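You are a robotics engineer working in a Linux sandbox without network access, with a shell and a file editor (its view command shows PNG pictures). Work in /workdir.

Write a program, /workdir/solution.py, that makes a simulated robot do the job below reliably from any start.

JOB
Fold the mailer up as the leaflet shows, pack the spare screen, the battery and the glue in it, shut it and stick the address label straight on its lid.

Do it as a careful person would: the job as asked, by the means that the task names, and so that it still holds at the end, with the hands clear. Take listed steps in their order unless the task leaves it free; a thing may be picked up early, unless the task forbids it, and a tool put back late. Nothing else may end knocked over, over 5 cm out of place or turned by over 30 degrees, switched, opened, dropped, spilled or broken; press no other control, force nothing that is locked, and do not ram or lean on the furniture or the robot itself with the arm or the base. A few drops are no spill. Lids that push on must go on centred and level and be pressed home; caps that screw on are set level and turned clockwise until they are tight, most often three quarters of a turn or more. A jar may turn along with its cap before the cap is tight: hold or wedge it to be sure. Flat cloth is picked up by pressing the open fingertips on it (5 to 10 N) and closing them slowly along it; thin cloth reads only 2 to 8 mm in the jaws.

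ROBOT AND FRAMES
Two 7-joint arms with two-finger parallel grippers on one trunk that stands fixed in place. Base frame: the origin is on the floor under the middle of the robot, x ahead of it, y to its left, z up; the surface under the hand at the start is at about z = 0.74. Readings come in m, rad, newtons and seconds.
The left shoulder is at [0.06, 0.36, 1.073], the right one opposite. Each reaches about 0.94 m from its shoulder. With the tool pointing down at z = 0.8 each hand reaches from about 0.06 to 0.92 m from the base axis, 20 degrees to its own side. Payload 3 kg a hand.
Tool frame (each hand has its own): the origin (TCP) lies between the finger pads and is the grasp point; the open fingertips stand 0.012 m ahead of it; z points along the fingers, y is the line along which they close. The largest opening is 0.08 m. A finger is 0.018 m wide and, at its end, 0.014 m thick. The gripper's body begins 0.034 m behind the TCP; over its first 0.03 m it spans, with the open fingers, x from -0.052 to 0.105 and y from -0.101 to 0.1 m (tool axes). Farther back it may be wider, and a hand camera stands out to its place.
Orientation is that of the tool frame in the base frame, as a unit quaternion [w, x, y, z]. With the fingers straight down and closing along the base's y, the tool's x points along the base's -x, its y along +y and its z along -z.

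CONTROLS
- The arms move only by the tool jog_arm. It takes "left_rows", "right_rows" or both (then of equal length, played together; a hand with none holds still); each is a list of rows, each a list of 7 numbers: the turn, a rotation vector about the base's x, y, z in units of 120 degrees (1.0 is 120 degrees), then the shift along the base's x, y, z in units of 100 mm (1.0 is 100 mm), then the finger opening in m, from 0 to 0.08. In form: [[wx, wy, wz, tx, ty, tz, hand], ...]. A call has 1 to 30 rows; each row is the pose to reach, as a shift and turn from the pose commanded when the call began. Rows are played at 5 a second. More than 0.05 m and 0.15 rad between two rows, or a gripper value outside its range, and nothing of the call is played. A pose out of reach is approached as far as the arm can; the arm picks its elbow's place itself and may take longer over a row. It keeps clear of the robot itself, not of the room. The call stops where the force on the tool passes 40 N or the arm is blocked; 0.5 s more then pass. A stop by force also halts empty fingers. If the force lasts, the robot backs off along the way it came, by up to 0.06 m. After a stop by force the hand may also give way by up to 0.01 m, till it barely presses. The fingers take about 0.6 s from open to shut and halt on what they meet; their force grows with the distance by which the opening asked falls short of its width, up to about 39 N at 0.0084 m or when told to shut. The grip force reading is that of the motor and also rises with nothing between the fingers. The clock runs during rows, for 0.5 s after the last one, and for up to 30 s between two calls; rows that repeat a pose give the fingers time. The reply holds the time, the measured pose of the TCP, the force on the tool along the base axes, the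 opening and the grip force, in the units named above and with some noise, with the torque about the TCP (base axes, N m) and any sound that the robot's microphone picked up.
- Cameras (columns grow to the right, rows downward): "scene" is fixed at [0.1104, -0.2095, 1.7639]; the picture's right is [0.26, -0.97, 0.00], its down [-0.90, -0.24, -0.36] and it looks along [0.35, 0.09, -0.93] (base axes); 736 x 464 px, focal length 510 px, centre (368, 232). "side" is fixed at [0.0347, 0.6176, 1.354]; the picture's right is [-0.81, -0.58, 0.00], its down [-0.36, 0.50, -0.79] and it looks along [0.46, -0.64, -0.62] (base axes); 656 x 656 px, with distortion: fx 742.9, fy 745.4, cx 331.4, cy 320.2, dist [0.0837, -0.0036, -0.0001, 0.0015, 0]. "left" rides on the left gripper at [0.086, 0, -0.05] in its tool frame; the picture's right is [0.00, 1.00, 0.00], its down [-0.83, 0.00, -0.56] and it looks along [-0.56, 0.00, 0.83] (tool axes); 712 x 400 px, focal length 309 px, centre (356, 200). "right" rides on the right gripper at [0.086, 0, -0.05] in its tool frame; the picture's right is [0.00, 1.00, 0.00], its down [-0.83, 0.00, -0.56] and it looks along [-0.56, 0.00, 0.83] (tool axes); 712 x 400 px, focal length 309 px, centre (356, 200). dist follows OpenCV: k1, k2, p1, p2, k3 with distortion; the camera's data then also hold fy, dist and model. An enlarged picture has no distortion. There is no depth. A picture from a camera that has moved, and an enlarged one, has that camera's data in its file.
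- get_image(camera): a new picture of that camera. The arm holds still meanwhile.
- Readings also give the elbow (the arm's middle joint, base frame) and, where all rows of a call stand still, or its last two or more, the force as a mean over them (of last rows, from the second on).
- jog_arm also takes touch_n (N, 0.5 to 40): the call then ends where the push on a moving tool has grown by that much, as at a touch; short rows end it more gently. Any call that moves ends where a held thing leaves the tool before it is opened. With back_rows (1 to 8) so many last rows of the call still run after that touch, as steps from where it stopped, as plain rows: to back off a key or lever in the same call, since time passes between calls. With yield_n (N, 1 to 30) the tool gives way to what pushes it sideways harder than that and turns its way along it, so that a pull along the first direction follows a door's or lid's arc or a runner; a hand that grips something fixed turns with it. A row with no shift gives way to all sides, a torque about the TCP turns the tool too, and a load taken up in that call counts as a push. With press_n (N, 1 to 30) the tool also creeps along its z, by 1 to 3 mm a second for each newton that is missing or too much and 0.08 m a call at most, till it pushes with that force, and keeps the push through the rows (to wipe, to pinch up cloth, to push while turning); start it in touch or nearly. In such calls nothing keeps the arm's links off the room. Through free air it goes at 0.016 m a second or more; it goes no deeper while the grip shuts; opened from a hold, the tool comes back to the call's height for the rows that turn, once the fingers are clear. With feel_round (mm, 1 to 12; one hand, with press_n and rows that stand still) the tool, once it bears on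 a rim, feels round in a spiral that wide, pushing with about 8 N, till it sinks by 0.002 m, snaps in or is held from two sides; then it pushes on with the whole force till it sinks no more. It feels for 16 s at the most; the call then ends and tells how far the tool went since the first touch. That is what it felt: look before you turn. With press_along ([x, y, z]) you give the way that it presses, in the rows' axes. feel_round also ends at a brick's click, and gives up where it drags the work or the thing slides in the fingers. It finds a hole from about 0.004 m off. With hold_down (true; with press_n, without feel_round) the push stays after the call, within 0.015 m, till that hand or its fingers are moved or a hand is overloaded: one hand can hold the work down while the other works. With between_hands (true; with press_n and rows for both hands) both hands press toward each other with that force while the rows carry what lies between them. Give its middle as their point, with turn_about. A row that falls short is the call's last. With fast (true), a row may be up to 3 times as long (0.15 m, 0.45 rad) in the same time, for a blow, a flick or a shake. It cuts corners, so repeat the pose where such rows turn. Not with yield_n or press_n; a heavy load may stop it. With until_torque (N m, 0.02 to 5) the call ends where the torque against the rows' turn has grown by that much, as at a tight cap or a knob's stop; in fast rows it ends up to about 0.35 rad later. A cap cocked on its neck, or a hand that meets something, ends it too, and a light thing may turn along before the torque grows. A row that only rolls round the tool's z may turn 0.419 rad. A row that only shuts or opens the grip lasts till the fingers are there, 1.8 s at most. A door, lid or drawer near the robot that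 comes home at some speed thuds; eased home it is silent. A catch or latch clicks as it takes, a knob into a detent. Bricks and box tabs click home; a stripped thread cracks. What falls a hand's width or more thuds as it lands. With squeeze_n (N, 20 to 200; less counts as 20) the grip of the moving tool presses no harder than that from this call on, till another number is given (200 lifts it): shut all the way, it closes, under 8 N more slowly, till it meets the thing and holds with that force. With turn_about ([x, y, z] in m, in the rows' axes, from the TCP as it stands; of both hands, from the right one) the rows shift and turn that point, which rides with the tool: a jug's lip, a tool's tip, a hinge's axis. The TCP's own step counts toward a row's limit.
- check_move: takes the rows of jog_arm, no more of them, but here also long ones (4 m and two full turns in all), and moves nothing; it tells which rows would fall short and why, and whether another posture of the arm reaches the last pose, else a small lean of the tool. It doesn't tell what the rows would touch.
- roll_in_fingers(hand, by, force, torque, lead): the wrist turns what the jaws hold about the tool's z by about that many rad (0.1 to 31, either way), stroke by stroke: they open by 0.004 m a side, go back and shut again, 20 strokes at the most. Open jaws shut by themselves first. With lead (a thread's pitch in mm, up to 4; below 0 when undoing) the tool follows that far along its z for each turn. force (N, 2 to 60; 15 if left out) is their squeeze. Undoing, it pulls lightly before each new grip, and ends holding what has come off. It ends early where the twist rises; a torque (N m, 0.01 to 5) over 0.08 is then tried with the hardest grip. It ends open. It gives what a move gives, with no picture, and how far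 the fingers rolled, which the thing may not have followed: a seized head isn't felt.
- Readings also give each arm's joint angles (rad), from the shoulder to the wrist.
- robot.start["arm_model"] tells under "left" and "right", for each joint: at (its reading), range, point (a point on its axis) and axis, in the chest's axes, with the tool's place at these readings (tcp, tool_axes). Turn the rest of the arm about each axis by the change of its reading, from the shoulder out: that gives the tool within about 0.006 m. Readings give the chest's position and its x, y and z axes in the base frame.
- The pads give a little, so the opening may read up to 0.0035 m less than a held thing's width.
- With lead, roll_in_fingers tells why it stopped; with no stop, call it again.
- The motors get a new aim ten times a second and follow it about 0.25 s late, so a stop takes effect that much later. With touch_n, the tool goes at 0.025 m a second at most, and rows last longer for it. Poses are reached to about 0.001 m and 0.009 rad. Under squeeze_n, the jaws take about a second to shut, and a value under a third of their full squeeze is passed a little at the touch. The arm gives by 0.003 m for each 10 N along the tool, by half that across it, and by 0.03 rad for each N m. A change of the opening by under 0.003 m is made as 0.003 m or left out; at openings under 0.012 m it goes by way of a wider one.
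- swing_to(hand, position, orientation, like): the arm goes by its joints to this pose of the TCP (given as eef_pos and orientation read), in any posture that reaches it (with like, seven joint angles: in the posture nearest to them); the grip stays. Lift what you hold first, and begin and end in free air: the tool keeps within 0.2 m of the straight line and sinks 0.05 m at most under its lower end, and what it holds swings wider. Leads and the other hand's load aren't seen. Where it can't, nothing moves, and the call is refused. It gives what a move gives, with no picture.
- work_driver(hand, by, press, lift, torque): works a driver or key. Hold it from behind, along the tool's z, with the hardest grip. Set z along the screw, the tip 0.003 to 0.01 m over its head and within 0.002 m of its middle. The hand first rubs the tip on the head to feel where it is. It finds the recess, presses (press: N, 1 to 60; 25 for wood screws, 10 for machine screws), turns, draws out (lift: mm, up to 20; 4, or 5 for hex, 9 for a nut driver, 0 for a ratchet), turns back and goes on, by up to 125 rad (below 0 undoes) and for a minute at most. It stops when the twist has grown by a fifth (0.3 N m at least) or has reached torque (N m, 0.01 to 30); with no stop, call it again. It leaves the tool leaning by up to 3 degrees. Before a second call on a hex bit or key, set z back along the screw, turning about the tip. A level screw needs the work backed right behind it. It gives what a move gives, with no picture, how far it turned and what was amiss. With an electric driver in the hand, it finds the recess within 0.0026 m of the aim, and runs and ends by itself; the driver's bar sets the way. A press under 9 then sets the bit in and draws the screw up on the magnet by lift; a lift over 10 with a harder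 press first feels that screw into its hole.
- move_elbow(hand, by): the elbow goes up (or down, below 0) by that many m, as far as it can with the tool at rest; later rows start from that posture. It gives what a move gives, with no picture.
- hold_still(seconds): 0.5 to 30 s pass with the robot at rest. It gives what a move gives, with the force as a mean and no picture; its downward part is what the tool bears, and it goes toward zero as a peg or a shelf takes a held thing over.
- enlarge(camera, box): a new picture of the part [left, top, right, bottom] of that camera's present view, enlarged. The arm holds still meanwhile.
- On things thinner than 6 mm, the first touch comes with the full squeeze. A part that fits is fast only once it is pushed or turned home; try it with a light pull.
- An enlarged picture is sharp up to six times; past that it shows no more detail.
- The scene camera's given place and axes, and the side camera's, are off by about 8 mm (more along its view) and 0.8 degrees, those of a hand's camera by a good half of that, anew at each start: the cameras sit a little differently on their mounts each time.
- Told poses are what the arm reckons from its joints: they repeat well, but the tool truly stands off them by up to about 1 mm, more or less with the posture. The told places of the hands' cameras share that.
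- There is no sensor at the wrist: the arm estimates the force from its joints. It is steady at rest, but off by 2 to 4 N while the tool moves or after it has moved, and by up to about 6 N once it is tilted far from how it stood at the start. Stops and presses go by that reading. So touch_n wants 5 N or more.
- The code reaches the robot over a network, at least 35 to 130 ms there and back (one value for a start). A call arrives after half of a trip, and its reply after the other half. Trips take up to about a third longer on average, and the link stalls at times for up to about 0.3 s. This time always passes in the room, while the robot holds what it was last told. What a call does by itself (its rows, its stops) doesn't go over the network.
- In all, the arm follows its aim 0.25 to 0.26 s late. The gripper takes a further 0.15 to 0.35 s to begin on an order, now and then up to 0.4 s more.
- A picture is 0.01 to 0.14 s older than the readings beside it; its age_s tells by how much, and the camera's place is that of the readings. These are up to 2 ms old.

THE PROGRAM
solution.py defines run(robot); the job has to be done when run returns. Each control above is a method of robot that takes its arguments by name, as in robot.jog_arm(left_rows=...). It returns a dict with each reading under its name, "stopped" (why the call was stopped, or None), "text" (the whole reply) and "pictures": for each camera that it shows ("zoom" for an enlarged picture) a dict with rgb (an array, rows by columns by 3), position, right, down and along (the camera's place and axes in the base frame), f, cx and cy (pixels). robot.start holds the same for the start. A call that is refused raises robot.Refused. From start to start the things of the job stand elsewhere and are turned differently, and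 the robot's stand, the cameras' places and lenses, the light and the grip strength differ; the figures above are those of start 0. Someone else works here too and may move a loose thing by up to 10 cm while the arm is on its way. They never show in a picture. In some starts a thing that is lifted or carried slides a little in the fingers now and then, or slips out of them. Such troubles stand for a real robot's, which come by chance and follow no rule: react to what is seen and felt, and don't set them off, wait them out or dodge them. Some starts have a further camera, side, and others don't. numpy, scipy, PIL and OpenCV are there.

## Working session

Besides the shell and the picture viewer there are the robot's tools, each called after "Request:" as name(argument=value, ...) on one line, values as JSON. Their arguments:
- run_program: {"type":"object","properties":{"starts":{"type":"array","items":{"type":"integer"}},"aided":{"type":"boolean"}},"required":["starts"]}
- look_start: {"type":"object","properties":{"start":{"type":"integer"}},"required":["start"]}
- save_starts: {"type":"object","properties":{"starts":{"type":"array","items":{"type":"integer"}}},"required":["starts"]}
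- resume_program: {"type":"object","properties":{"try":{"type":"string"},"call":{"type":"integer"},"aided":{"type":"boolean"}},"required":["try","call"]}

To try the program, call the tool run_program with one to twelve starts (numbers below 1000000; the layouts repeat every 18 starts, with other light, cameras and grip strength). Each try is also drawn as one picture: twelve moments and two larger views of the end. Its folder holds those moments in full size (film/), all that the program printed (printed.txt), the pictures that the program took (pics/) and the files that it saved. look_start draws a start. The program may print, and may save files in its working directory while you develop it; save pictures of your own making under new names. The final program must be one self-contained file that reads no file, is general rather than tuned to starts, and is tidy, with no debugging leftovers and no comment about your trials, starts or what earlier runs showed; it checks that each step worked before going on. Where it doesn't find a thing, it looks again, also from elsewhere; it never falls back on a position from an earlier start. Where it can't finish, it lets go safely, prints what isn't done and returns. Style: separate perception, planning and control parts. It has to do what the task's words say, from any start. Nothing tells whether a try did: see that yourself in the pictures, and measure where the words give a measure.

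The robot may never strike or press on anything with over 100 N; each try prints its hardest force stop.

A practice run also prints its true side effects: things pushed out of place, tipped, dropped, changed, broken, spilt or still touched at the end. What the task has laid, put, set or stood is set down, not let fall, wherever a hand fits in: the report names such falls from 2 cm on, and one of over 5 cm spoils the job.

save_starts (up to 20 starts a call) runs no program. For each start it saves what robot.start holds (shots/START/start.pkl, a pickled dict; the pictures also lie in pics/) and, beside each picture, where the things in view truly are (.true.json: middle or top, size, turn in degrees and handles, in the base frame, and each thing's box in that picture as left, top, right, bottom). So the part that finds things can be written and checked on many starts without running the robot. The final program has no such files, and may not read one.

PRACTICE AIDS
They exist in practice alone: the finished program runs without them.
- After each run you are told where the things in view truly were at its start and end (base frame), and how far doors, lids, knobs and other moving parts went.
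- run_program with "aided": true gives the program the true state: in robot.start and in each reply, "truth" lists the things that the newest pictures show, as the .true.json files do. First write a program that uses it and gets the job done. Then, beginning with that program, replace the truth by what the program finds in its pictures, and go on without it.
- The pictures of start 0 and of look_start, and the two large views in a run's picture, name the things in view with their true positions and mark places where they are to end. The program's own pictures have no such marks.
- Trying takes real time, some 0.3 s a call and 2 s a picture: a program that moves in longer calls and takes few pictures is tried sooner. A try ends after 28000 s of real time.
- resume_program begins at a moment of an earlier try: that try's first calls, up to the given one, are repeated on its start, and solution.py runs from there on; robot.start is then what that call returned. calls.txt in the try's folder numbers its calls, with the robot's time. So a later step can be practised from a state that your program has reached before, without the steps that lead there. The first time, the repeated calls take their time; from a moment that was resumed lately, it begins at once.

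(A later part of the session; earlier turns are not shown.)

```bash
cd /workdir; cat src/a_geometry.py src/b_model.py src/e_rig.py
```

```text
"""Folds a mailer from its flat blank, packs it, shuts it and sticks the address label on its lid.

Lengths are in mm and angles in degrees. The world frame is the robot's base frame, raised to the table top.
The mailer's frame lies in the middle of its floor, with x toward its right wall and y toward its back wall.
"""
import contextlib
import itertools
import re
from collections import namedtuple
from functools import partial

import cv2
import numpy as np
from scipy import ndimage, stats
from scipy.spatial.transform import Rotation

# ======================================================================================================
# Geometry
# ======================================================================================================

EX, EY, EZ = np.eye(3)
TABLE_TOP = np.array([0.0, 0.0, 0.74])
HANDS = ('left', 'right')
OTHER = {'left': 'right', 'right': 'left'}
SIGN = {'left': -1, 'right': 1}


class Trouble(Exception):
    """A step has gone wrong."""


def vec(*values):
    return np.array(values, float)


def sin(angle):
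    return np.sin(np.radians(angle))


def cos(angle):
    return np.cos(np.radians(angle))


def norm(v):
    return float(np.linalg.norm(v))


def unit(v):
    return np.asarray(v, float) / norm(v)


def wrap(angle, period=360):
    return (angle + period / 2) % period - period / 2


def turn(axis, angle=1.0):
    """The rotation by angle * |axis| about axis."""
    return cv2.Rodrigues(np.radians(angle * np.asarray(axis, float)))[0]


def turn_between(a, b):
    """The rotation vector that takes the axes a to the axes b."""
    return np.degrees(Rotation.from_matrix(b @ a.T).as_rotvec())


def heading(angle):
    return vec(cos(angle), sin(angle), 0)


def lean(toward, angle):
    return EZ * cos(angle) + unit(toward) * sin(angle)


def rectangle(x0, x1, y0, y1):
    return [(x0, y0), (x1, y0), (x1, y1), (x0, y1)]


class Pose(namedtuple('Pose', 'tip axes opening')):
    """A hand in the world: the point between its fingertips, its tool axes and its opening."""

    def moved(self, shift):
        return self._replace(tip=self.tip + shift)

    def opened(self, opening):
        return self._replace(opening=opening)


class Frame:
    """An upright frame on the table. Mirrored in x, it lets one routine serve either side of the mailer."""

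    def __init__(self, x=0.0, y=0.0, yaw=0.0, mirror=1):
        self.origin, self.yaw = vec(x, y, 0), yaw
        self.axes = turn(EZ, yaw) @ np.diag([mirror, 1.0, 1.0])

    def side(self, hand):
        return Frame(*self.origin[:2], self.yaw, SIGN[hand])

    def point(self, p):
        return np.asarray(p, float) @ self.axes.T + self.origin

    def local(self, p):
        return (np.asarray(p, float) - self.origin) @ self.axes

    def pose(self, tip, up, camera, opening):
        """up leads from the fingertips to the wrist, camera to the side on which the hand's camera rides."""
        z = -self.axes @ unit(up)
        x = self.axes @ camera
        x = unit(x - z * (x @ z))
        return Pose(self.point(tip), np.c_[x, np.cross(z, x), z], opening)

    def shift(self, pose, *by):
        return pose.moved(self.axes @ vec(*by))


WORLD = Frame()


# ======================================================================================================
# Models of the things
# ======================================================================================================

class Part:
    """An upright prism. A panel of the mailer also hangs from a parent, by a crease through a point along an axis."""

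    def __init__(self, corners, height, parent=None, crease=None, axis=None):
        self.corners, self.height = np.array(corners, float), height
        self.parent, self.crease, self.axis = parent, crease, axis
        points, tangents = [], []
        for a, b in zip(self.corners, np.roll(self.corners, -1, axis=0)):
            count = int(norm(b - a) / 6) + 1
            points += [a + (b - a) * (k + 0.5) / count for k in range(count)]
            tangents += [unit(b - a)] * count
        self.edge, self.tangent = np.pad(points, ((0, 0), (0, 1))), np.pad(tangents, ((0, 0), (0, 1)))
        self.solid = np.array([(x, y, z) for z in (0, height) for x, y in self.corners])


CARD = 3.0


def blank_panels():
    def panel(corners, parent, crease, axis, flip=(1, 1)):
        return Part(np.array(corners) * flip, CARD, parent, vec(*crease, CARD / 2), vec(*axis, 0))

    panels = {
        'floor': Part(rectangle(-88, 88, -49, 49), CARD),
        'front': panel(rectangle(-86.5, 86.5, -113, -49), 'floor', (0, -49), (-1, 0)),
        'back': panel(rectangle(-86.5, 86.5, 49, 114), 'floor', (0, 49), (1, 0)),
        'lid': panel(rectangle(-78.5, 78.5, 114, 208.5), 'back', (0, 114), (1, 0)),
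        'tuck': panel([(-73, 208.5), (73, 208.5), (73, 248), (67, 261), (52, 267.5), (-52, 267.5), (-67, 261),
                       (-73, 248)], 'lid', (0, 208.5), (1, 0))}
    ear = [(85, 52.6), (126, 52.6), (130, 57), (130, 97), (106, 112), (85, 113)]
    lining = [(160.1, -47), (222.5, -43), (222.5, -9.5), (225.5, -9.5), (225.5, 9.5), (222.5, 9.5), (222.5, 43),
              (160.1, 47)]
    wing = [(77, 118), (90, 120), (105, 129), (120, 142), (134, 158), (134, 184), (77, 204)]
    for side, s in SIGN.items():
        for name, corners, parent, x, flip_y in (
                ('wall', rectangle(88.4, 153.1, -50.5, 50.5), 'floor', 88.4, 1),
                ('rim', rectangle(153.1, 160.1, -47.5, 47.5), side + ' wall', 153.1, 1),
                ('lining', lining, side + ' rim', 160.1, 1),
                ('front ear', ear, 'front', 85, -1),
                ('back ear', ear, 'back', 85, 1),
                ('wing', wing, 'lid', 77, 1)):
            panels[f'{side} {name}'] = panel(corners, parent, (x * s, 0), (0, -s), (s, flip_y))
    return panels


class Thing(dict):
    """Where a thing lies: its x, y, yaw and perhaps z, and the angles of its creases under the panels' names."""

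    def __init__(self, parts, state):
        super().__init__({name: 0.0 for name, part in parts.items() if part.parent}, **state)
        self.parts = parts

    def but(self, changes):
        return Thing(self.parts, {**self, **changes})

    def at(self, frame):
        return self.but(dict(x=frame.origin[0], y=frame.origin[1], yaw=frame.yaw))

    @property
    def frame(self):
        return Frame(self['x'], self['y'], self['yaw'])

    def placed(self):
        """The axes and the origin of every part, in the world."""
        places = {}
        for name, part in self.parts.items():
            if part.parent is None:
                places[name] = turn(EZ, self['yaw']), vec(self['x'], self['y'], self.get('z', 0))
            else:
                axes, origin = places[part.parent]
                folded = axes @ turn(part.axis, self[name])
                places[name] = folded, origin + (axes - folded) @ part.crease
        return places

    def spot(self, name, *point):
        axes, origin = self.placed()[name]
        return axes @ vec(*point) + origin

    def solids(self):
        return [self.parts[name].solid @ axes.T + origin for name, (axes, origin) in self.placed().items()]

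    def outline(self):
        return np.vstack([self.parts[name].edge @ axes.T + origin for name, (axes, origin) in self.placed().items()])


def block(length, width, height, y=0.0):
    return {'body': Part(rectangle(-length / 2, length / 2, y - width / 2, y + width / 2), height)}


def fingers(hand):
    """The corners of two solids that amply hold the fingers of a hand."""
    corners = np.array([(x, hand.opening / 2 + y, z) for x in (-14, 14) for y, z in ((-4, 4), (19, 4), (-4, -46), (34, -46))])
    return [hand.tip + (corners * (1, side, 1)) @ hand.axes.T for side in (1, -1)]


def side_angles(side, wall, rim, lining):
    return {side + ' wall': wall, side + ' rim': rim, side + ' lining': lining}


# A side wall is locked, or it has sprung back from there, or it has hardly been lifted.
SIDE_STATES = ((90, 90, 90), (43, 25, 45), (70, 60, 60), (20, 15, 35), (2, 5, 20), (0, 0, 8))
PANELS = blank_panels()
BLANK = Thing(PANELS, dict(x=0.0, y=0.0, yaw=0.0))
ITEM_SIZES = {'spare screen': (132, 58, 16), 'battery': (85, 48, 16), 'glue': (115, 24, 18)}
ITEM_COLOURS = {'spare screen': 'orange', 'battery': 'blue', 'glue': 'pale'}
LABEL = block(60, 85, 0)
LABEL_END = block(60, 25, 0, y=30)
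FEEDER_HEIGHT = 75
FEEDER = block(120, 118, FEEDER_HEIGHT, y=40)


# ======================================================================================================
# Control: the arms
# ======================================================================================================

class Rig:
    """Moves the hands through poses and takes pictures."""
    TIP_AHEAD = 12.0
    MAX_ROWS = 30
    GIVE = vec(0.15, 0.15, 0.3)     # mm for each newton, along the tool's axes

    def __init__(self, robot):
        self.robot = robot
        self.reply = robot.hold_still(seconds=0.5)
        self.aim = {hand: self.measured(hand) for hand in HANDS}
        self.clicks = 0

    def measured(self, hand):
        w, x, y, z = self.reply[hand + '_orientation']
        axes = Rotation.from_quat([x, y, z, w]).as_matrix()
        tcp = (np.array(self.reply[hand + '_eef_pos']) - TABLE_TOP) * 1000
        return Pose(tcp + self.TIP_AHEAD * axes[:, 2], axes, np.clip(self.reply[hand + '_opening'] * 1000, 0, 80))

    def force(self, hand):
        return np.array(self.reply[hand + '_contact_force'])

    def tcp(self, pose):
        return pose.tip - self.TIP_AHEAD * pose.axes[:, 2]

    def rows(self, hand, path):
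        start = self.aim[hand]
        return [[*map(float, turn_between(start.axes, pose.axes) / 120),
                 *map(float, (self.tcp(pose) - self.tcp(start)) / 100), float(pose.opening) / 1000] for pose in path]

    def sampled(self, hand, poses, step):
        """The way through the poses, cut into pieces that are short enough for one row each."""
        path, last = [], self.aim[hand]
        for pose in poses:
            spin = turn_between(last.axes, pose.axes)
            count = max(1, int(np.ceil(max(norm(pose.tip - last.tip) / step, norm(spin) / 7) - 1e-9)))
            span = min(335, norm(wrist(hand, last)), norm(wrist(hand, pose)))
            path += [kept_from_shoulder(hand, Pose(last.tip + (pose.tip - last.tip) * part, turn(spin, part) @ last.axes, pose.opening), span)
                     for part in np.linspace(0, 1, count + 1)[1:]]
            last = pose
        return path

    def move(self, step=32, carrying=False, **named):
        """Takes a list of poses for either hand or both, and options of jog_arm."""
        paths = {hand: self.sampled(hand, named.pop(hand), step) for hand in HANDS if hand in named}
        count = max(map(len, paths.values()))
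        paths = {hand: path + path[-1:] * (count - len(path)) for hand, path in paths.items()}
        interruptions = 0
        while any(paths.values()):
            rows = {hand + '_rows': self.rows(hand, path[:self.MAX_ROWS]) for hand, path in paths.items()}
            self.jog(**rows, **named)
            self.clicks += 'click' in self.reply['text']
            short = max(norm(self.measured(hand).tip - path[:self.MAX_ROWS][-1].tip) for hand, path in paths.items())
            stopped = self.reply['stopped'] or ('out of reach' in self.reply['text'] and short > 8 and 'out of reach')
            if stopped:
                paths = self.after_stop(paths)
                interruptions += 1
                jolted = [hand for hand in HANDS if hand not in paths and f'({hand} hand)' in stopped]
                if interruptions > 4 or not (jolted or ('left the tool' in stopped and not carrying)):
                    raise Trouble('a move was cut short: ' + re.split('[;]| [(]the ', stopped)[0])
                for hand in jolted:
                    self.press_again(hand)
                continue
            for hand, path in paths.items():
                self.aim[hand] = path[:self.MAX_ROWS][-1]
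                paths[hand] = path[self.MAX_ROWS:]

    def jog(self, **arguments):
        try:
            self.reply = self.robot.jog_arm(**arguments)
        except self.robot.Refused as refusal:
            raise Trouble(f'a move was refused: {refusal}') from refusal

    def after_stop(self, paths):
        """Reckons the aims from where the hands stand and how they are loaded. Returns what is left of the paths."""
        for hand in paths:
            here = self.measured(hand)
            self.aim[hand] = here.moved(-here.axes @ (self.GIVE * (self.force(hand) @ here.axes)))
        done = min(range(min(self.MAX_ROWS, *map(len, paths.values()))),
                   key=lambda i: sum(norm(path[i].tip - self.aim[hand].tip) for hand, path in paths.items()))
        return {hand: path[done:] for hand, path in paths.items()}

    def press_again(self, hand):
        """A hand that holds the work down gives way at a jolt. This brings it back."""
        aim = self.aim[hand]
        self.after_stop({hand: [aim]})
        self.go(hand, aim, step=1.5)

    def go(self, hand, *poses, **options):
        return self.move(**{hand: list(poses)}, **options)

    def push(self, hand, *poses, **options):
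        """Moves as far as the hand gets. Returns how far short of the last pose it has stopped."""
        with contextlib.suppress(Trouble):
            self.go(hand, *poses, **options)
        return norm(self.aim[hand].tip - poses[-1].tip)

    def feel(self, hand, *poses, **options):
        """Moves gently, till the hand touches something."""
        return self.push(hand, *poses, touch_n=8, step=5, **options)

    def swing(self, hand, pose, like):
        """Goes to a pose by the joints, in the posture nearest to `like`. Returns whether it has got there."""
        x, y, z, w = map(float, Rotation.from_matrix(pose.axes).as_quat())
        try:
            self.reply = self.robot.swing_to(hand=hand, position=list(map(float, self.tcp(pose) / 1000 + TABLE_TOP)),
                                             orientation=[w, x, y, z], like=list(like))
        except self.robot.Refused:
            return False
        self.aim[hand] = self.measured(hand) if self.reply['stopped'] else pose.opened(self.aim[hand].opening)
        return not self.reply['stopped']

    def set_jaws(self, hand, opening, **options):
        self.go(hand, self.aim[hand].opened(opening), **options)

    def wait(self, seconds):
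        self.reply = self.robot.hold_still(seconds=seconds)

    def picture(self, camera):
        return self.robot.get_image(camera=camera)['pictures'][camera]
```

```bash
cd /workdir; cat src/d2_poses.py; cat exp/dbg.py; cat exp/sub.py exp/off.py res.sh brief.sh last.sh
```

```text
# ======================================================================================================
# Planning: the poses of the hands
# ======================================================================================================

FINGER = 13.3
HOME_POSTURE = (0.2, 0.0, 0.0, 2.3, 0.0, 0.9, -1.4)


def home_pose(hand):
    return WORLD.pose(vec(450, 0, 330) + 270 * OUTWARD[hand], EZ, OUTWARD[hand], 80)


def survey_pose(hand, shift=0.0):
    return WORLD.pose(vec(380 + shift, 0, 450) + (300 + shift) * OUTWARD[hand], lean(EX, 10), -EX, 80)


def look_pose(hand, mailer, ahead=0):
    """High beside the mailer, with the camera looking in at it."""
    middle = np.clip(mailer.frame.point((0, 25, 0)), (400, -80, 0), (600, 170, 0))
    return WORLD.pose(middle + 175 * OUTWARD[hand] + vec(ahead, 0, 300), EZ, OUTWARD[hand], 80)


def jaw(frame, point, tilt, opening, out=EX, camera=-EY, inner=False, forward=0):
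    """Jaws that close along `out` and lean that way. The point is the tip of the outer finger's pad, or with
    `inner` that of the inner finger's back."""
    nod = turn(EX, forward)
    across = nod @ (out * cos(tilt) - EZ * sin(tilt))
    distance = -opening / 2 - FINGER if inner else opening / 2
    return frame.pose(vec(*point) - across * distance, nod @ lean(out, tilt), nod @ camera, opening)


def nose(frame, point, out, tilt=0):
    """Both fingertips side by side, with their inner edges at the point."""
    across = out * cos(tilt) - EZ * sin(tilt)
    return frame.pose(vec(*point) + 8.5 * across, lean(out, tilt), across, 60)


def fingertip(frame, point, up, camera, opening, along, ahead):
    """A hand with a given spot of its tips at the point: `ahead` toward the camera and `along` the jaws.
    It is raised as far as the tips need to clear flat card."""
    up = unit(up)
    camera = unit(camera - up * (up @ camera))
    pose = frame.pose(vec(*point) - camera * ahead - np.cross(up, camera) * along, up, camera, opening)
    lowest = pose.tip[2] - abs(pose.axes[2, :2]) @ (9, opening / 2 + FINGER)
    return pose.moved(max(0, CARD + 1.5 - lowest) * EZ)


class EndWalls:
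    """The front wall is worked by the right hand; the tuck flap, and the back wall by way of it, by the left."""

    def __init__(self, mailer):
        self.mailer, self.frame = mailer, mailer.frame.side('left')

    def front(self, y, z, tilt=2.5):
        return jaw(self.frame, (22, y, z), tilt, 80, -EY, EX)

    def back(self, y, z, tilt=2.5):
        return jaw(self.frame, (0, y, z), tilt, 80, EY, -EX)

    def front_stop(self, y, z):
        return nose(self.frame, (0, y, z), -EY)

    def back_stop(self, y, z):
        return nose(self.frame, (0, y, z), EY)

    def hold(self, z):
        return Side(self.mailer, 'left').hold_flat(z)

    @staticmethod
    def level(z):
        """The lean that keeps the idle finger just over the card while the working one is at height z."""
        return max(-10, np.degrees(np.arcsin((3.5 - z) / (80 if z < 3.5 else 93))))

    def front_lift(self, angle, squeeze):
        z = 0.5 + (64 - squeeze) * sin(angle)
        return self.front(-46 - (67 - squeeze) * cos(angle), z - 1, self.level(z))

    def tuck_lift(self, angle, squeeze):
        z = 0.5 + (59 - squeeze) * sin(angle)
        return self.back(205.5 + (62 - squeeze) * cos(angle), z - 3.5, self.level(z))

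    def front_fold(self, angle):
        """Nearly upright while the wall is low, so as not to lift the mailer by it."""
        tilt = np.interp(angle, (70, 115), (8, 28))
        edge, slope = BLANK.but({'front': angle}).spot('front', 0, -113, 0), max(angle, 90 - tilt)
        return nose(self.frame, (0, edge[1] + 10 * cos(slope), max(5, edge[2] - 10 * sin(slope))), -EY, tilt)

    def back_fold(self, angle):
        give = np.clip(0.8 * angle, 0, 8)
        angles = {'back': angle, 'lid': give, 'tuck': self.mailer['tuck'] + 0.35 * give}
        edge, slope = BLANK.but(angles).spot('tuck', 0, 267.5, 0), max(sum(angles.values()), 68)
        return nose(self.frame, (0, edge[1] - 12 * cos(slope), max(8, edge[2] - 12 * sin(slope))), EY, 22)

    def back_press(self, angle, radius=55):
        """On the outer face of the back wall, or further out on the lid."""
        return nose(self.frame, BLANK.but({'back': angle}).spot('back', 0, 49 + radius, 0), EY, 22)


class Side:
    """The poses in which a hand works on its own side of the mailer. x leads outward on that side."""
    BACK_EAR_SWEEP = ((140, 45, 30), (125, 33, 30), (112, 22, 31), (100, 16, 33), (86, 14, 35), (73, 14, 37), (64, 19, 38), (54, 29, 38))
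    # Ways of the fingers at a side wall, all at one y: x and z, the lean, the opening and the lean toward the robot.
    AHEAD_OF_WING = -16
    SCOOP_FROM_TABLE = ((225, 12, 19, 0), (219, 24, 27, 0), (209, 39, 35, 0), (194, 52, 42, 0))
    SCOOP_OVER = ((178, 64, 45, 0), (157, 76, 45, 25), (132, 86, 45, 50))
    WALL_UP = ((148, 43, 45, 50), (122, 44, 45, 50), (105, 46, 45, 50), (91, 48, 45, 48))
    LINING_DOWN = ((91, 47, 30, 43, 3), (90.5, 48, 15, 39, 6), (90.3, 50, 3, 36, 8))
    BACKING = (91, 50, 55, 50)
    BACKING_OFF = ((100, 45, 50, 80), (190, 35, 45, 80), (230, 120, 20, 80))
    # The wing's angle, and the place of the fingertips along the lid's x and z. It allows for the lid giving way.
    WING_STROKE = np.array([(-15, 117, -31.4), (0, 117, -19.4), (10, 119.3, -2), (20, 119, 16), (30, 116.9, 31),
                            (50, 110.1, 46), (70, 97.2, 51), (90, 82.7, 48), (110, 65.8, 42), (130, 53.8, 34.2),
                            (150, 45.5, 26.9)])

    def __init__(self, mailer, hand):
        self.mailer, self.frame = mailer, mailer.frame.side(hand)

    def shift(self, pose, *by):
        return self.frame.shift(pose, *by)

    def hold_flat(self, z):
        """Over the lining of a side wall that still lies flat."""
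        return nose(self.frame, (178, 0, z + 17 * sin(15)), EX, 15)

    def on_ear(self, wall, angle, radius, height):
        """A point on the outer face of an ear."""
        shape = BLANK.but({wall: min(self.mailer[wall], 88), f'right {wall} ear': angle})
        return shape.spot(f'right {wall} ear', 85 + radius, (49 + height) * (1 if wall == 'back' else -1), 0)

    def front_ear(self, angle):
        radius, height, forward, ahead = (np.interp(angle, (15, 60, 80, 105, 150), values) for values in (
            (36, 36, 34, 31, 34), (19, 22, 26, 32, 32), (0.33, 0.33, 0.3, 0.15, 0), (-8.5, -8.5, -8.5, 8.5, 8.5)))
        return fingertip(self.frame, self.on_ear('front', angle, radius, height), vec(0.42, -forward, 1), -EY, 0, -FINGER, ahead)

    def back_ear(self, angle):
        """Between the open jaws, for the hand's body to stay in front of the wing."""
        return fingertip(self.frame, self.on_ear('back', angle, 37, 22), vec(0.58, -0.1, 1), EX, 80, 40, -8.5)

    def back_ear_sweep(self, *point):
        return fingertip(self.frame, point, vec(0.4, -0.55, 1), -EY, 0, -FINGER, 0)

    def at_end(self, x, z, tilt=4, opening=54):
        """The outer finger's pad at the tab on the end of the lining."""
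        return jaw(self.frame, (x, -3, z), tilt, opening)

    def lining_lift(self, angle, squeeze):
        return self.at_end(156.5 + (69 - squeeze) * cos(angle), (69 - squeeze) * sin(angle))

    def scoop(self, x, z, tilt, opening):
        return jaw(self.frame, (x, self.AHEAD_OF_WING, z), tilt, opening, inner=True)

    def claw(self, x, z, tilt, opening, forward=0):
        """The outer finger stands the wall up while the inner one turns the lining down."""
        return jaw(self.frame, (x, self.AHEAD_OF_WING, z), tilt, opening, forward=forward)

    def pinch(self, z, opening):
        return self.claw(85 + opening / 2, z, 0, opening, 8)

    def tuck_grip(self, opening, lift=0, slant=0, **angles):
        shape = BLANK.but({name: angles.get(name, self.mailer[name]) for name in ('back', 'lid', 'tuck')})
        up = shape.placed()['tuck'][0] @ heading(90 - slant)
        return self.frame.pose(shape.spot('tuck', 65 * sin(slant), 243.5 + lift, CARD / 2), up, EX, opening)

    def wing_push(self, angle):
        shape = BLANK.but({'back': 90, 'lid': self.mailer['lid']})
        axes = shape.placed()['lid'][0]
        x, z = (np.interp(angle, self.WING_STROKE[:, 0], self.WING_STROKE[:, k]) for k in (1, 2))
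        return self.frame.pose(shape.spot('lid', x, 171, z), axes @ lean(EX, 62), axes @ lean(-EX, 28), 0)

    def rim_hold(self, depth):
        return self.frame.pose(vec(90, 0, 68) - lean(EX, 42) * depth, lean(EX, 42), EX, 60)

    def label_pin(self, z):
        return fingertip(self.frame, (0, 30, z), vec(0.4, 0.85, 1), EY, 0, -FINGER, 8.5)

    def label_press(self, *point):
        return self.frame.pose(point, EZ, EX, 0)

    def label_watch(self):
        return self.frame.pose((135, 85, 160), EZ, EX, 80)


def over_box(frame, x, y, z, opening):
    return frame.pose((x, y, z), EZ, -EX, opening)


def lid_swing(frame, lid, tuck, back=0):
    """The front finger's back on the tuck flap: it swings the lid over and keeps the flap turned in."""
    point = BLANK.but({'back': 90, 'lid': lid, 'tuck': tuck}).spot('tuck', 0, 251.5 - FINGER * (lid + tuck >= 90), -back)
    return over_box(frame, -5, point[1] + 25 + FINGER * (lid + tuck < 90), point[2], 50)


class Grasp(namedtuple('Grasp', 'way offset pitch')):
    """Across an item, 7 mm deep, with the camera toward one of its ends and the fingers `offset` that way."""

    def pose(self, item, lift, opening):
        height = item.get('z', 0) + item.parts['body'].height - 7 + lift
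        return item.frame.pose((self.way * self.offset, 0, height), lean(EX * self.way, self.pitch), EX * self.way, opening)


ANY_OFFSET = (0, 15, -15, 28, -28)


def plan_grasp(item, offsets, others, table, pitches=(0, 15, -15, 28, -28)):
    """The best of the grasps whose fingers come down clear of the other items, or None."""
    def clear(grasp):
        ground = [(grasp.way * grasp.offset + x, side * (width + y), 0) for x in (-12, 12) for y in (8, 18, 28) for side in (1, -1)]
        return table.read(neighbours, item.frame.point(ground)) > 2

    def cost(grasp):
        pose = grasp.pose(item, 0, 0)
        strain = max(0, -pose.axes[:, 0] @ unit(vec(-0.3, 1, 0)))
        return (max(0, 10 - reach_margin('left', pose)) + max(0, 5 - hand_room(table, pose)) / 2 + 100 * strain
                + abs(grasp.pitch) / 10 + abs(grasp.offset) / 4)

    width, neighbours = item.parts['body'].corners[:, 1].max(), table.distance_from(others)
    return min(filter(clear, itertools.starmap(Grasp, itertools.product((1, -1), offsets, pitches))), key=cost, default=None)


# The items are stacked in this order. They are held near one end and tilted, for the hand to stay clear of the walls.
Stowage = namedtuple('Stowage', 'floor roll pitch offset')
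STOWAGE = {'spare screen': Stowage(3, 0, 22, 54), 'battery': Stowage(19, 3, 12, 30), 'glue': Stowage(35, 5, 0, 0)}


def stow_pose(frame, name, opening, lift=0):
    floor, roll, pitch, offset = STOWAGE[name]
    axes, half = turn(EX, roll) @ turn(EY, pitch), vec(*ITEM_SIZES[name]) / 2
    middle = vec(0, 0, floor + 0.5 + lift + abs(axes[2]) @ half)
    return frame.pose(middle + axes @ vec(-offset, 0, half[2] - 7), axes[:, 2], -axes[:, 0], opening)


# The places of the fingertips along the label and over the table, and their opening. In the pinch, the lower pad
# follows the arc on which the label's free end bends up, so that it does not shove the label back.
LABEL_PINCH = ((-24, 71, 40), (-22.7, 79.2, 34), (-24.2, 84, 27), (-24.2, 88.1, 19), (-23.3, 90.2, 12), (-26.3, 87, 0))
LABEL_PEEL = ((-20, 100, 0), (-5, 120, 0), (10, 140, 0), (15, 150, 0))
LABEL_LAYING = ((-12, 145, 0), (-10, 124, 0), (-15, 108, 0), (-22.5, 93, 0))
LID_TOP = 67.5


def label_grip(frame, swivel, y, z, opening):
    """The jaws hold the label's free end at a slope. The hand is swivelled outward in the plane of its pads."""
    axes = turn(EX, -45) @ turn(EZ, swivel)
    return frame.pose((0, y, z), axes @ -EY, axes @ -EX, opening)


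def off_plane(pose):
    """The angle by which the right hand points to the left of its arm's plane."""
    x, y, _ = wrist('right', pose)
    return np.degrees(np.arcsin(unit((-y, x, 0)) @ pose.axes[:, 2])) - 5


def leaning_posture(pose):
    """For the right hand to point away from the robot, its forearm has to be rolled one way or the other."""
    return (0.0, 0.2, -0.1, 2.4, 2.0, 0.7, -0.7) if off_plane(pose) > 0 else (0.0, 0.4, 0.7, 2.4, -2.0, 0.7, -2.2)


def plan_swivel(feeder, mailer):
    """A swivel that keeps the wrist away from the shoulder, and the forearm's roll away from its ends."""
    def strain(frame, swivel, way):
        poses = [label_grip(frame, swivel, *at) for at in way]
        return max(max(0, 10 - reach_margin('right', pose)) + max(0, 22 - abs(off_plane(pose))) for pose in poses)

    return min(range(-15, 56, 5), key=lambda swivel: (
        strain(feeder, swivel, LABEL_PINCH) + strain(mailer, swivel, LABEL_LAYING) + abs(swivel - 10) / 6))


def corrected(used, wanted, seen):
    """Working in the frame `used` has put a thing where it is `seen`. In this frame it will come where it is wanted."""
    return Frame(*wanted.point(seen.local(used.origin))[:2], used.yaw + wrap(wanted.yaw - seen.yaw))


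# ---------------- development only
import builtins, pickle, time, sys
np.set_printoptions(precision=0, suppress=True, linewidth=200)
_log=open('log.txt','w',buffering=1)
def log(*a): builtins.print(*a,file=_log)
_NAMES={'front wall':'front','back wall':'back','lid':'lid','tuck flap':'tuck'}
for _s in HANDS:
    for _a,_b in (('front ear','front ear'),('back ear','back ear'),('outer wall','wall'),('wall top','rim'),('inner wall','lining'),('lid wing','wing')): _NAMES[f'{_s} {_a}']=f'{_s} {_b}'
def short(n): return {'front':'F','back':'B','lid':'LID','tuck':'T'}.get(n) or n[0].upper()+{'front ear':'fe','back ear':'be','wall':'ow','rim':'top','lining':'iw','wing':'wing'}[n.split(' ',1)[1]]
def arm_balls(model,q,side):
    R=np.eye(3); t=np.zeros(3); P=[]; Ax=[]
    for p,a,d in zip(np.array(model['point']),np.array(model['axis']),np.array(q)-model['at']):
        P.append(R@p+t); Ax.append(R@a); Rj=turn(a,np.degrees(d)); t=t+R@(p-Rj@p); R=R@Rj
    tcp=R@np.array(model['tcp'])+t; up=unit(P[6]-tcp); w=P[5]; f=Ax[4]*np.sign(Ax[4]@(P[3]-w)); s=-Ax[5]*side
    caps={'elbow':(P[3]-Ax[3]*0.06,P[3]+Ax[3]*0.06,0.06),'fore':(w+f*0.36,w+f*0.2,0.06),'blade':(w+f*0.2+s*0.06,w+s*0.085,0.042),'l6':(w+s*0.05,w-s*0.0,0.055),'l7':(tcp+up*0.11,tcp+up*0.25,0.047)}
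    out={k:(np.linspace(a,b,9),r) for k,(a,b,r) in caps.items()}
    y=R@np.array(model['tool_axes'])[1]; out['hand']=(np.linspace(tcp+up*0.07-y*0.075,tcp+up*0.07+y*0.075,9),0.03)
    return out
class Spy:
    """counts calls, keeps the newest truth, notes forces, joint limits and the gap between the arms"""
    def __init__(s,robot,n=0):
        s.robot=robot; s.start=robot.start; s.Refused=robot.Refused; s.n=n; s.T={}; s.fresh={}; s.fmax=0; s.gap=(999,''); s.lim=(9,''); s.last=robot.start
        s.arms=robot.start.get('arm_model') or pickle.load(open('/workdir/shots/0/start.pkl','rb'))['arm_model']
    def __getattr__(s,name):
        def call(**k):
            r=getattr(s.robot,name)(**k); s.n+=1
            for t in r.get('truth',[]): s.T[t['name']]=t; s.fresh[t['name']]=s.n
            if r.get('stopped'): log(f'  #{s.n} STOP',r['stopped'][:130])
            if name!='check_move' and 'out of reach' in r['text']: log(f'  #{s.n}',[l[:200] for l in r['text'].split('\n') if 'reach' in l])
            for l in r['text'].split('\n'):
                if 'heard' in l: log(f'  #{s.n}',l[:80])
            if 'left_eef_pos' in r:
                s.last=r; s.fmax=max(s.fmax,*[norm(r[h+'_contact_force']) for h in HANDS])
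                a,b=(arm_balls(s.arms[h],r[h+'_joint angles'],g) for h,g in (('left',1),('right',-1)))
                s.gap=min(s.gap,*[(round(1000*(np.linalg.norm(A[:,None]-B,axis=2).min()-ra-rb)),f'{i}/{j}#{s.n}') for i,(A,ra) in a.items() for j,(B,rb) in b.items()])
                for h in HANDS:
                    q=np.array(r[h+'_joint angles']); lo,hi=np.array(s.arms[h]['range']).T; m=np.minimum(q-lo,hi-q); s.lim=min(s.lim,(round(float(m.min()),2),f'{h[0]}q{m.argmin()+1}#{s.n}'))
            if TRACE and name in('jog_arm','hold_still'): log(f'    #{s.n}',*[f'{h[0]}F{np.array(r[h+"_contact_force"])}o{r[h+"_opening"]*1000:.0f}' for h in HANDS],s.angles(s.n))
            return r
        return call
    def true(s,since): return {_NAMES[n[7:]]:t['now'] for n,t in s.T.items() if 'now' in t and s.fresh[n]>=since}
    def angles(s,since): return ' '.join(f'{short(k)}={v:.0f}' for k,v in s.true(since).items() if abs(v)>1.5)
TRACE=False
Rig.joints=lambda s,h: list(s.reply[h+'_joint angles'])
_look=Job.look; _track=track; _shares=[]
def track(*a,**k):
    r=_track(*a,**k); _shares.append(0 if r is None else filling(r,a[1],'card')); return r
def look(self,*a,**k):
    choices=list(self.unsure); unsure={n for o in choices for d in o for n in d}; before=self.mailer; _look(self,*a,**k); spy=self.rig.robot; m=self.mailer; T=spy.true(spy.n-8); t=spy.T.get('mailer')
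    s=f"#{spy.n} look {m['x']:.0f},{m['y']:.0f},{wrap(m['yaw']):.0f} s{_shares[-1]:.2f}"
    if t and spy.fresh['mailer']>=spy.n-8: s+=f" err {m['x']-t['centre'][0]*1000:.0f},{m['y']-t['centre'][1]*1000:.0f},{wrap(m['yaw']-t['yaw']):.0f}"+(f" tilt{t['tilt']}" if t['tilt'] else '')
    s+=' '+' '.join(f'{short(k)}={m[k]:.0f}'+(f'({T[k]:.0f})' if k in T else '') for k in PANELS if k in m and (k in unsure or (k in T and abs(T[k]-m[k])>5)))
    s+=f' |F{spy.fmax:.0f}'+(f' gap{spy.gap}' if spy.gap[0]<30 else '')+(f' lim{spy.lim}' if spy.lim[0]<0.15 else ''); spy.fmax=0; spy.gap=(999,''); spy.lim=(9,'')
    if m['tuck']>45 and m['lid']<0 and m['left wing']>60: s+=' in '+','.join('%.2f'%filling(Thing(block(*ITEM_SIZES[n]),dict(z=STOWAGE[n].floor)).at(m.frame),self.views,ITEM_COLOURS[n]) for n in STOWAGE)
    log(s); self.saved[spy.n]=pickle.dumps({k:v for k,v in self.__dict__.items() if k in('mailer','label','crosswise','square','items','cameras','busy','lid_home')})
    open(f'state{spy.n}.pkl','wb').write(self.saved[spy.n]); pickle.dump((before,choices,T,t),open(f'truth{spy.n}.pkl','wb'))
Job.look=look; Job.saved={}
def _announce(name):
    f=getattr(Job,name)
    def g(self,*a,**k):
        log(f'#{self.rig.robot.n} {name}',*[x for x in a if isinstance(x,(str,int))]); return f(self,*a,**k)
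    setattr(Job,name,g)
for _n in list(Job.__dict__):
    if _n.split('_')[0] in('crease','straighten','raise','carry','fold','lock','set','bend','pack','shut','stick','press','peel','withdraw') and _n not in('carry','press_rim'): _announce(_n)
_survey=Job.survey
def survey(self):
    _survey(self); T=self.rig.robot.T
    e=lambda b,n,p: vec(b['x']-T[n]['centre'][0]*1000,b['y']-T[n]['centre'][1]*1000,wrap(b['yaw']-T[n]['yaw'],p)) if n in T else ''
    log('survey',e(self.mailer,'mailer',360),*[e(i,n,180) for n,i in self.items.items()],e(self.label,'address label',360),'places',*[(p['x'],p['y'],round(self.table.room(p.outline()))) for p in (self.crosswise,self.square)])
    pickle.dump({k:v for k,v in self.__dict__.items() if k in('mailer','label','crosswise','square','items','cameras')},open(f'state{self.rig.robot.n}.pkl','wb'))
    t=self.table; np.savez_compressed('table.npz',free=t.free.astype('f2'),inward=t.inward.astype('f2'))
Job.survey=survey
_update=Job.update
def update(self,name,seen):
    d=_update(self,name,seen); spy=self.rig.robot; t=spy.T.get(name); i=self.items[name]
    e=vec(i['x']-t['centre'][0]*1000,i['y']-t['centre'][1]*1000,wrap(i['yaw']-t['yaw'],180)) if t else vec(0,0,0)
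    if d>15 or abs(e).max()>7: log(f'located #{spy.n} {name} moved {d:.0f} err',e)
    return d
Job.update=update
import types
_m=sys.modules.setdefault('jobmod',types.ModuleType('jobmod'))
for _c in (Thing,Part,Camera): _c.__module__='jobmod'; setattr(_m,_c.__name__,_c)
_run=run
def run(robot): guarded(lambda: _run(Spy(robot)))
RESUME=None
def resumed(robot,folder,n):
    import glob
    folder=glob.glob(f'/workdir/runs/{folder}')[0]
    job=Job(Spy(robot,n)); job.__dict__.update(pickle.load(open(f'{folder}/state{n}.pkl','rb')))
    t=job.table=Table.__new__(Table); t.top=TopView([]); d=np.load(f'{folder}/table.npz'); t.free,t.inward=d['free'].astype(float),d['inward'].astype(float)
    np.savez_compressed('table.npz',**d)
    return job
def tell(job,tag=''):
    rig=job.rig; spy=rig.robot; f=job.mailer.frame; t=spy.T['mailer']
    log(f'#{spy.n}',tag,*[f'{h[0]}e{f.local(rig.measured(h).tip)-f.local(rig.aim[h].tip)}F{f.axes.T@rig.force(h)}o{rig.measured(h).opening:.1f}g{rig.reply[h+"_gripper_force"]:.0f}' for h in HANDS if norm(rig.force(h))>5.5],
        f"box{f.local(np.array(t['centre'])*1000-(0,0,740))}y{wrap(t['yaw']-f.yaw):.0f}t{t['tilt']}",spy.angles(spy.n),f'gap{spy.gap}' if spy.gap[0]<40 else ''); spy.gap=(999,'')
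def go_on(job,first):
    S=job.steps(); job.look()
    for s in S[[i for i,s in enumerate(S) if first in s.name][0]:]: job.achieve(s)
    log('ALL DONE')
_fl=find_laid_label
def find_laid_label(parts,frame,*a):
    r=_fl(parts,frame,*a)
    if r: log('laid',np.round(frame.local(r.frame.origin)[:2]),round(r['yaw']-frame.yaw,1))
    return r
def guarded(f):
    try: f()
    except Trouble as e: log('TROUBLE',e)
def traced(job):
    move=job.rig.move
    def m(*a,**k):
        try: return move(*a,**k)
        finally: tell(job,' '.join(f'{h[0]}{job.mailer.frame.side(h).local(k[h][-1].tip)}' for h in HANDS if h in k))
    job.rig.move=m
def q(rig,tag=''): log(tag,*[f"{h[0]}{np.round(np.array(rig.joints(h))*100)}" for h in HANDS])
def probe(job,hand='left'):
    rig=job.rig; f=job.mailer.frame.side(hand); p=rig.aim[hand]
    Rig.move(rig,**{hand:[p.moved(EZ*max(0,120-p.tip[2])),f.pose((30,-90,110),vec(0.2,-0.3,1),-EY,30)]}); tell(job,'probe')
def qtraced(job,*hands):
    move=job.rig.move
    def m(*a,**k):
        try: return move(*a,**k)
        finally: log(f'#{job.rig.robot.n}',*[f"{h[0]}{job.mailer.frame.side(h).local(k[h][-1].tip)}q{np.round(np.array(job.rig.joints(h))*100)}".replace('.','') for h in hands if h in k])
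    job.rig.move=m
_plh=Job.press_lining_home
def plh(self,hand):
    _plh(self,hand); T=self.rig.robot.true(self.rig.robot.n); log('rim %s/%s'%tuple(round(T.get(f'{hand} {p}',-1)) for p in('rim','lining')))
Job.press_lining_home=plh
def ears(job):
    """F and B from the ears' true middles"""
    spy=job.rig.robot; t=spy.T['mailer']; f=Frame(t['centre'][0]*1000,t['centre'][1]*1000,t['yaw']); out=''
    for w,s in (('front',-1),('back',1)):
        P=[f.local(np.array(spy.T[n]['centre'])*1000-(0,0,740)) for h in HANDS if spy.fresh.get(n:=f'mailer {h} {w} ear',0)>=spy.n]
        if P: p=np.mean(P,axis=0); out+=f' {w[0].upper()}~{np.degrees(np.arctan2(p[2]-1.5,s*p[1]-49))-35.4:.0f}'
    return out
def stepwise(job,**k):
    """every pose of a move in a call of its own"""
    move=job.rig.move
    def m(**k):
        P={h:k.pop(h) for h in HANDS if h in k}
        for i in range(max(map(len,P.values()))):
            try: move(**{h:[p[min(i,len(p)-1)]] for h,p in P.items()},**k)
            finally: tell(job,' '.join(f'{h[0]}{job.mailer.frame.side(h).local(p[min(i,len(p)-1)].tip)}' for h,p in P.items())+ears(job))
    job.rig.move=m
def label_traced(job):
    move=job.rig.move
    def m(*a,**k):
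        try: return move(*a,**k)
        finally:
            rig=job.rig; spy=rig.robot; t=spy.T.get('address label'); f=job.label.frame if rig.aim['right'].tip[1]<-200 else job.mailer.frame
            log(f'#{spy.n}',*[f"{h[0]}{f.local(rig.measured(h).tip)}o{rig.measured(h).opening:.1f}F{f.axes.T@rig.force(h)}" for h in HANDS if h in k],
                t and spy.fresh['address label']==spy.n and f"label {np.round(f.local(np.array(t['centre'])*1000-(0,0,740)),1).tolist()} y{wrap(t['yaw']-f.yaw):.0f} t{t['tilt']}",f'gap{spy.gap}' if spy.gap[0]<40 else ''); spy.gap=(999,'')
    job.rig.move=m
def sub(f,a,b):
    s=open(f).read(); assert s.count(a)==1,(f,a[:60],s.count(a)); open(f,'w').write(s.replace(a,b))
def between(f,a,b,new):
    s=open(f).read(); assert s.count(a)==1,(f,a,s.count(a)); i=s.index(a); j=s.index(b,i) if b else len(s); open(f,'w').write(s[:i]+new+s[j:])
J='/workdir/src/f_job.py'; P='/workdir/src/c_perception.py'; L='/workdir/src/d1_layout.py'; Q='/workdir/src/d2_poses.py'; R='/workdir/src/e_rig.py'; M='/workdir/src/b_model.py'; G='/workdir/src/a_geometry.py'; D='/workdir/exp/dbg.py'
exec(open('/workdir/lds.py').read())
import json
from PIL import Image
def pic(path):
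    d=json.load(open(path[:-3]+'json')); d['rgb']=np.array(Image.open(path).convert('RGB')); return d
def load_table(f):
    t=Table.__new__(Table); t.top=TopView([]); d=np.load(f); t.free,t.inward=d['free'].astype(float),d['inward'].astype(float); return t
def from_pics(folder,k):
    cams={h:Camera() for h in HANDS}; views=[]
    for f in sorted(glob.glob(folder+'/pics/*.png'))[:12]:
        n,h=os.path.basename(f)[:-4].split('_')
        if h in HANDS and 0<int(n)<=7:
            p=pic(f); A=np.c_[p['right'],p['down'],p['along']]@np.linalg.inv(np.c_[(0,1,0),(-.83,0,-.56),(-.56,0,.83)])
            tip=(np.array(p['position'])-TABLE_TOP)*1000-A@vec(86,0,-62); views.append(View(p,cams[h],Pose(tip,A,80)))
    m=find_blank(views); m,_=refine(m,views,dict(x=20,y=20,yaw=5)); items={n:find_item(n,views) for n in ITEM_SIZES}; label=find_label(views)
    t=Table(views,[m,*items.values()],Thing(FEEDER,label))
    os.makedirs(f'/workdir/lay/{k}',exist_ok=True); np.savez_compressed(f'/workdir/lay/{k}/table.npz',free=t.free.astype('f2'),inward=t.inward.astype('f2'))
    pickle.dump(dict(mailer=m,items=items,label=label),open(f'/workdir/lay/{k}/state.pkl','wb'))
def layout(k):
    s=pickle.load(open(f'/workdir/lay/{k}/state.pkl','rb')); s['table']=load_table(f'/workdir/lay/{k}/table.npz'); return types.SimpleNamespace(**s)
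def layouts(): return sorted(int(k) for k in os.listdir('/workdir/lay'))
def draw(t,things,tag=''):
    im=np.full(t.free.shape+(3,),(90,120,170),np.uint8); im[t.inward<0]=40; im[t.free<0]=(230,230,230)
    for th,c in things:
        if isinstance(th,np.ndarray): im[th]=(im[th]*0.6+np.array(c)*0.4); continue
        for p in t.top.cells(th.outline()).round().astype(int):
            if 0<=p[0]<im.shape[0] and 0<=p[1]<im.shape[1]: im[p[0],p[1]]=c
    im=np.ascontiguousarray(im[20:290,60:540][::-1,::-1]); cv2.putText(im,str(tag),(5,20),0,0.7,(255,255,0),2); return im
def sheet(ims,cols=3,f='/tmp/m.png'):
    ims=ims+[ims[0]*0]*(-len(ims)%cols); Image.fromarray(np.vstack([np.hstack(ims[i:i+cols]) for i in range(0,len(ims),cols)])).save(f)
def pic_files(folder):
    calls=[int(l.split()[0]) for l in open(folder+'/calls.txt') if 'get_image' in l]
    fs=[f for f in sorted(glob.glob(folder+'/pics/*.png'),key=lambda f:int(os.path.basename(f).split('_')[0])) if not os.path.basename(f).startswith('000')]
    return dict(zip(calls[::-1],fs[::-1]))
def view_of(f,cams):
    h=os.path.basename(f)[:-4].split('_')[1]
    p=pic(f); A=np.c_[p['right'],p['down'],p['along']]@np.linalg.inv(np.c_[(0,1,0),(-.83,0,-.56),(-.56,0,.83)])
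    tip=(np.array(p['position'])-TABLE_TOP)*1000-A@vec(86,0,-62); return View(p,cams[h],Pose(tip,A,80))
def views_at(folder,lo,hi,cams):
    return [view_of(f,cams) for n,f in sorted(pic_files(folder).items()) if lo<=n<=hi]
def overlay(v,m,c=(255,0,0)):
    im=v.rgb.copy()
    for p in v.project(m.outline()).round().astype(int):
        if v.within(p): im[p[1],p[0]]=c
    return im
def case(folder,n):
    st=pickle.load(open(f'{folder}/state{n}.pkl','rb')); before,choices,T,t=pickle.load(open(f'{folder}/truth{n}.pkl','rb'))
    return st,before,choices,T,t
#!/bin/bash
# res.sh folder n 'python statements'
cd /workdir; cat > exp/r1.py <<EOT
def main(robot):
    job=resumed(robot,'$1',$2); rig=job.rig
    ${3:-go_on(job,"crease the front")}
def run(robot): guarded(lambda: main(robot))
EOT
./mk.sh exp/dbg.py exp/r1.py
#!/bin/bash
# compact logs of the newest batch
N=$(ls -d /workdir/runs/* | tail -1 | sed 's/_start.*//')
for R in /workdir/runs/${1:-$(basename $N)}_start*; do echo "== $(basename $R)"; python3 /workdir/exp/brief.py $R; done
#!/bin/bash
N=$(ls -d /workdir/runs/* | tail -1 | sed 's/_start.*//')
for R in ${N}_start*; do echo $R; cat $R/log.txt 2>/dev/null | sed "s/\. / /g; s/\.\]/]/g; s/  */ /g"; tail -${1:-8} $R/printed.txt; tail -1 $R/calls.txt | cut -c1-80; done
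```

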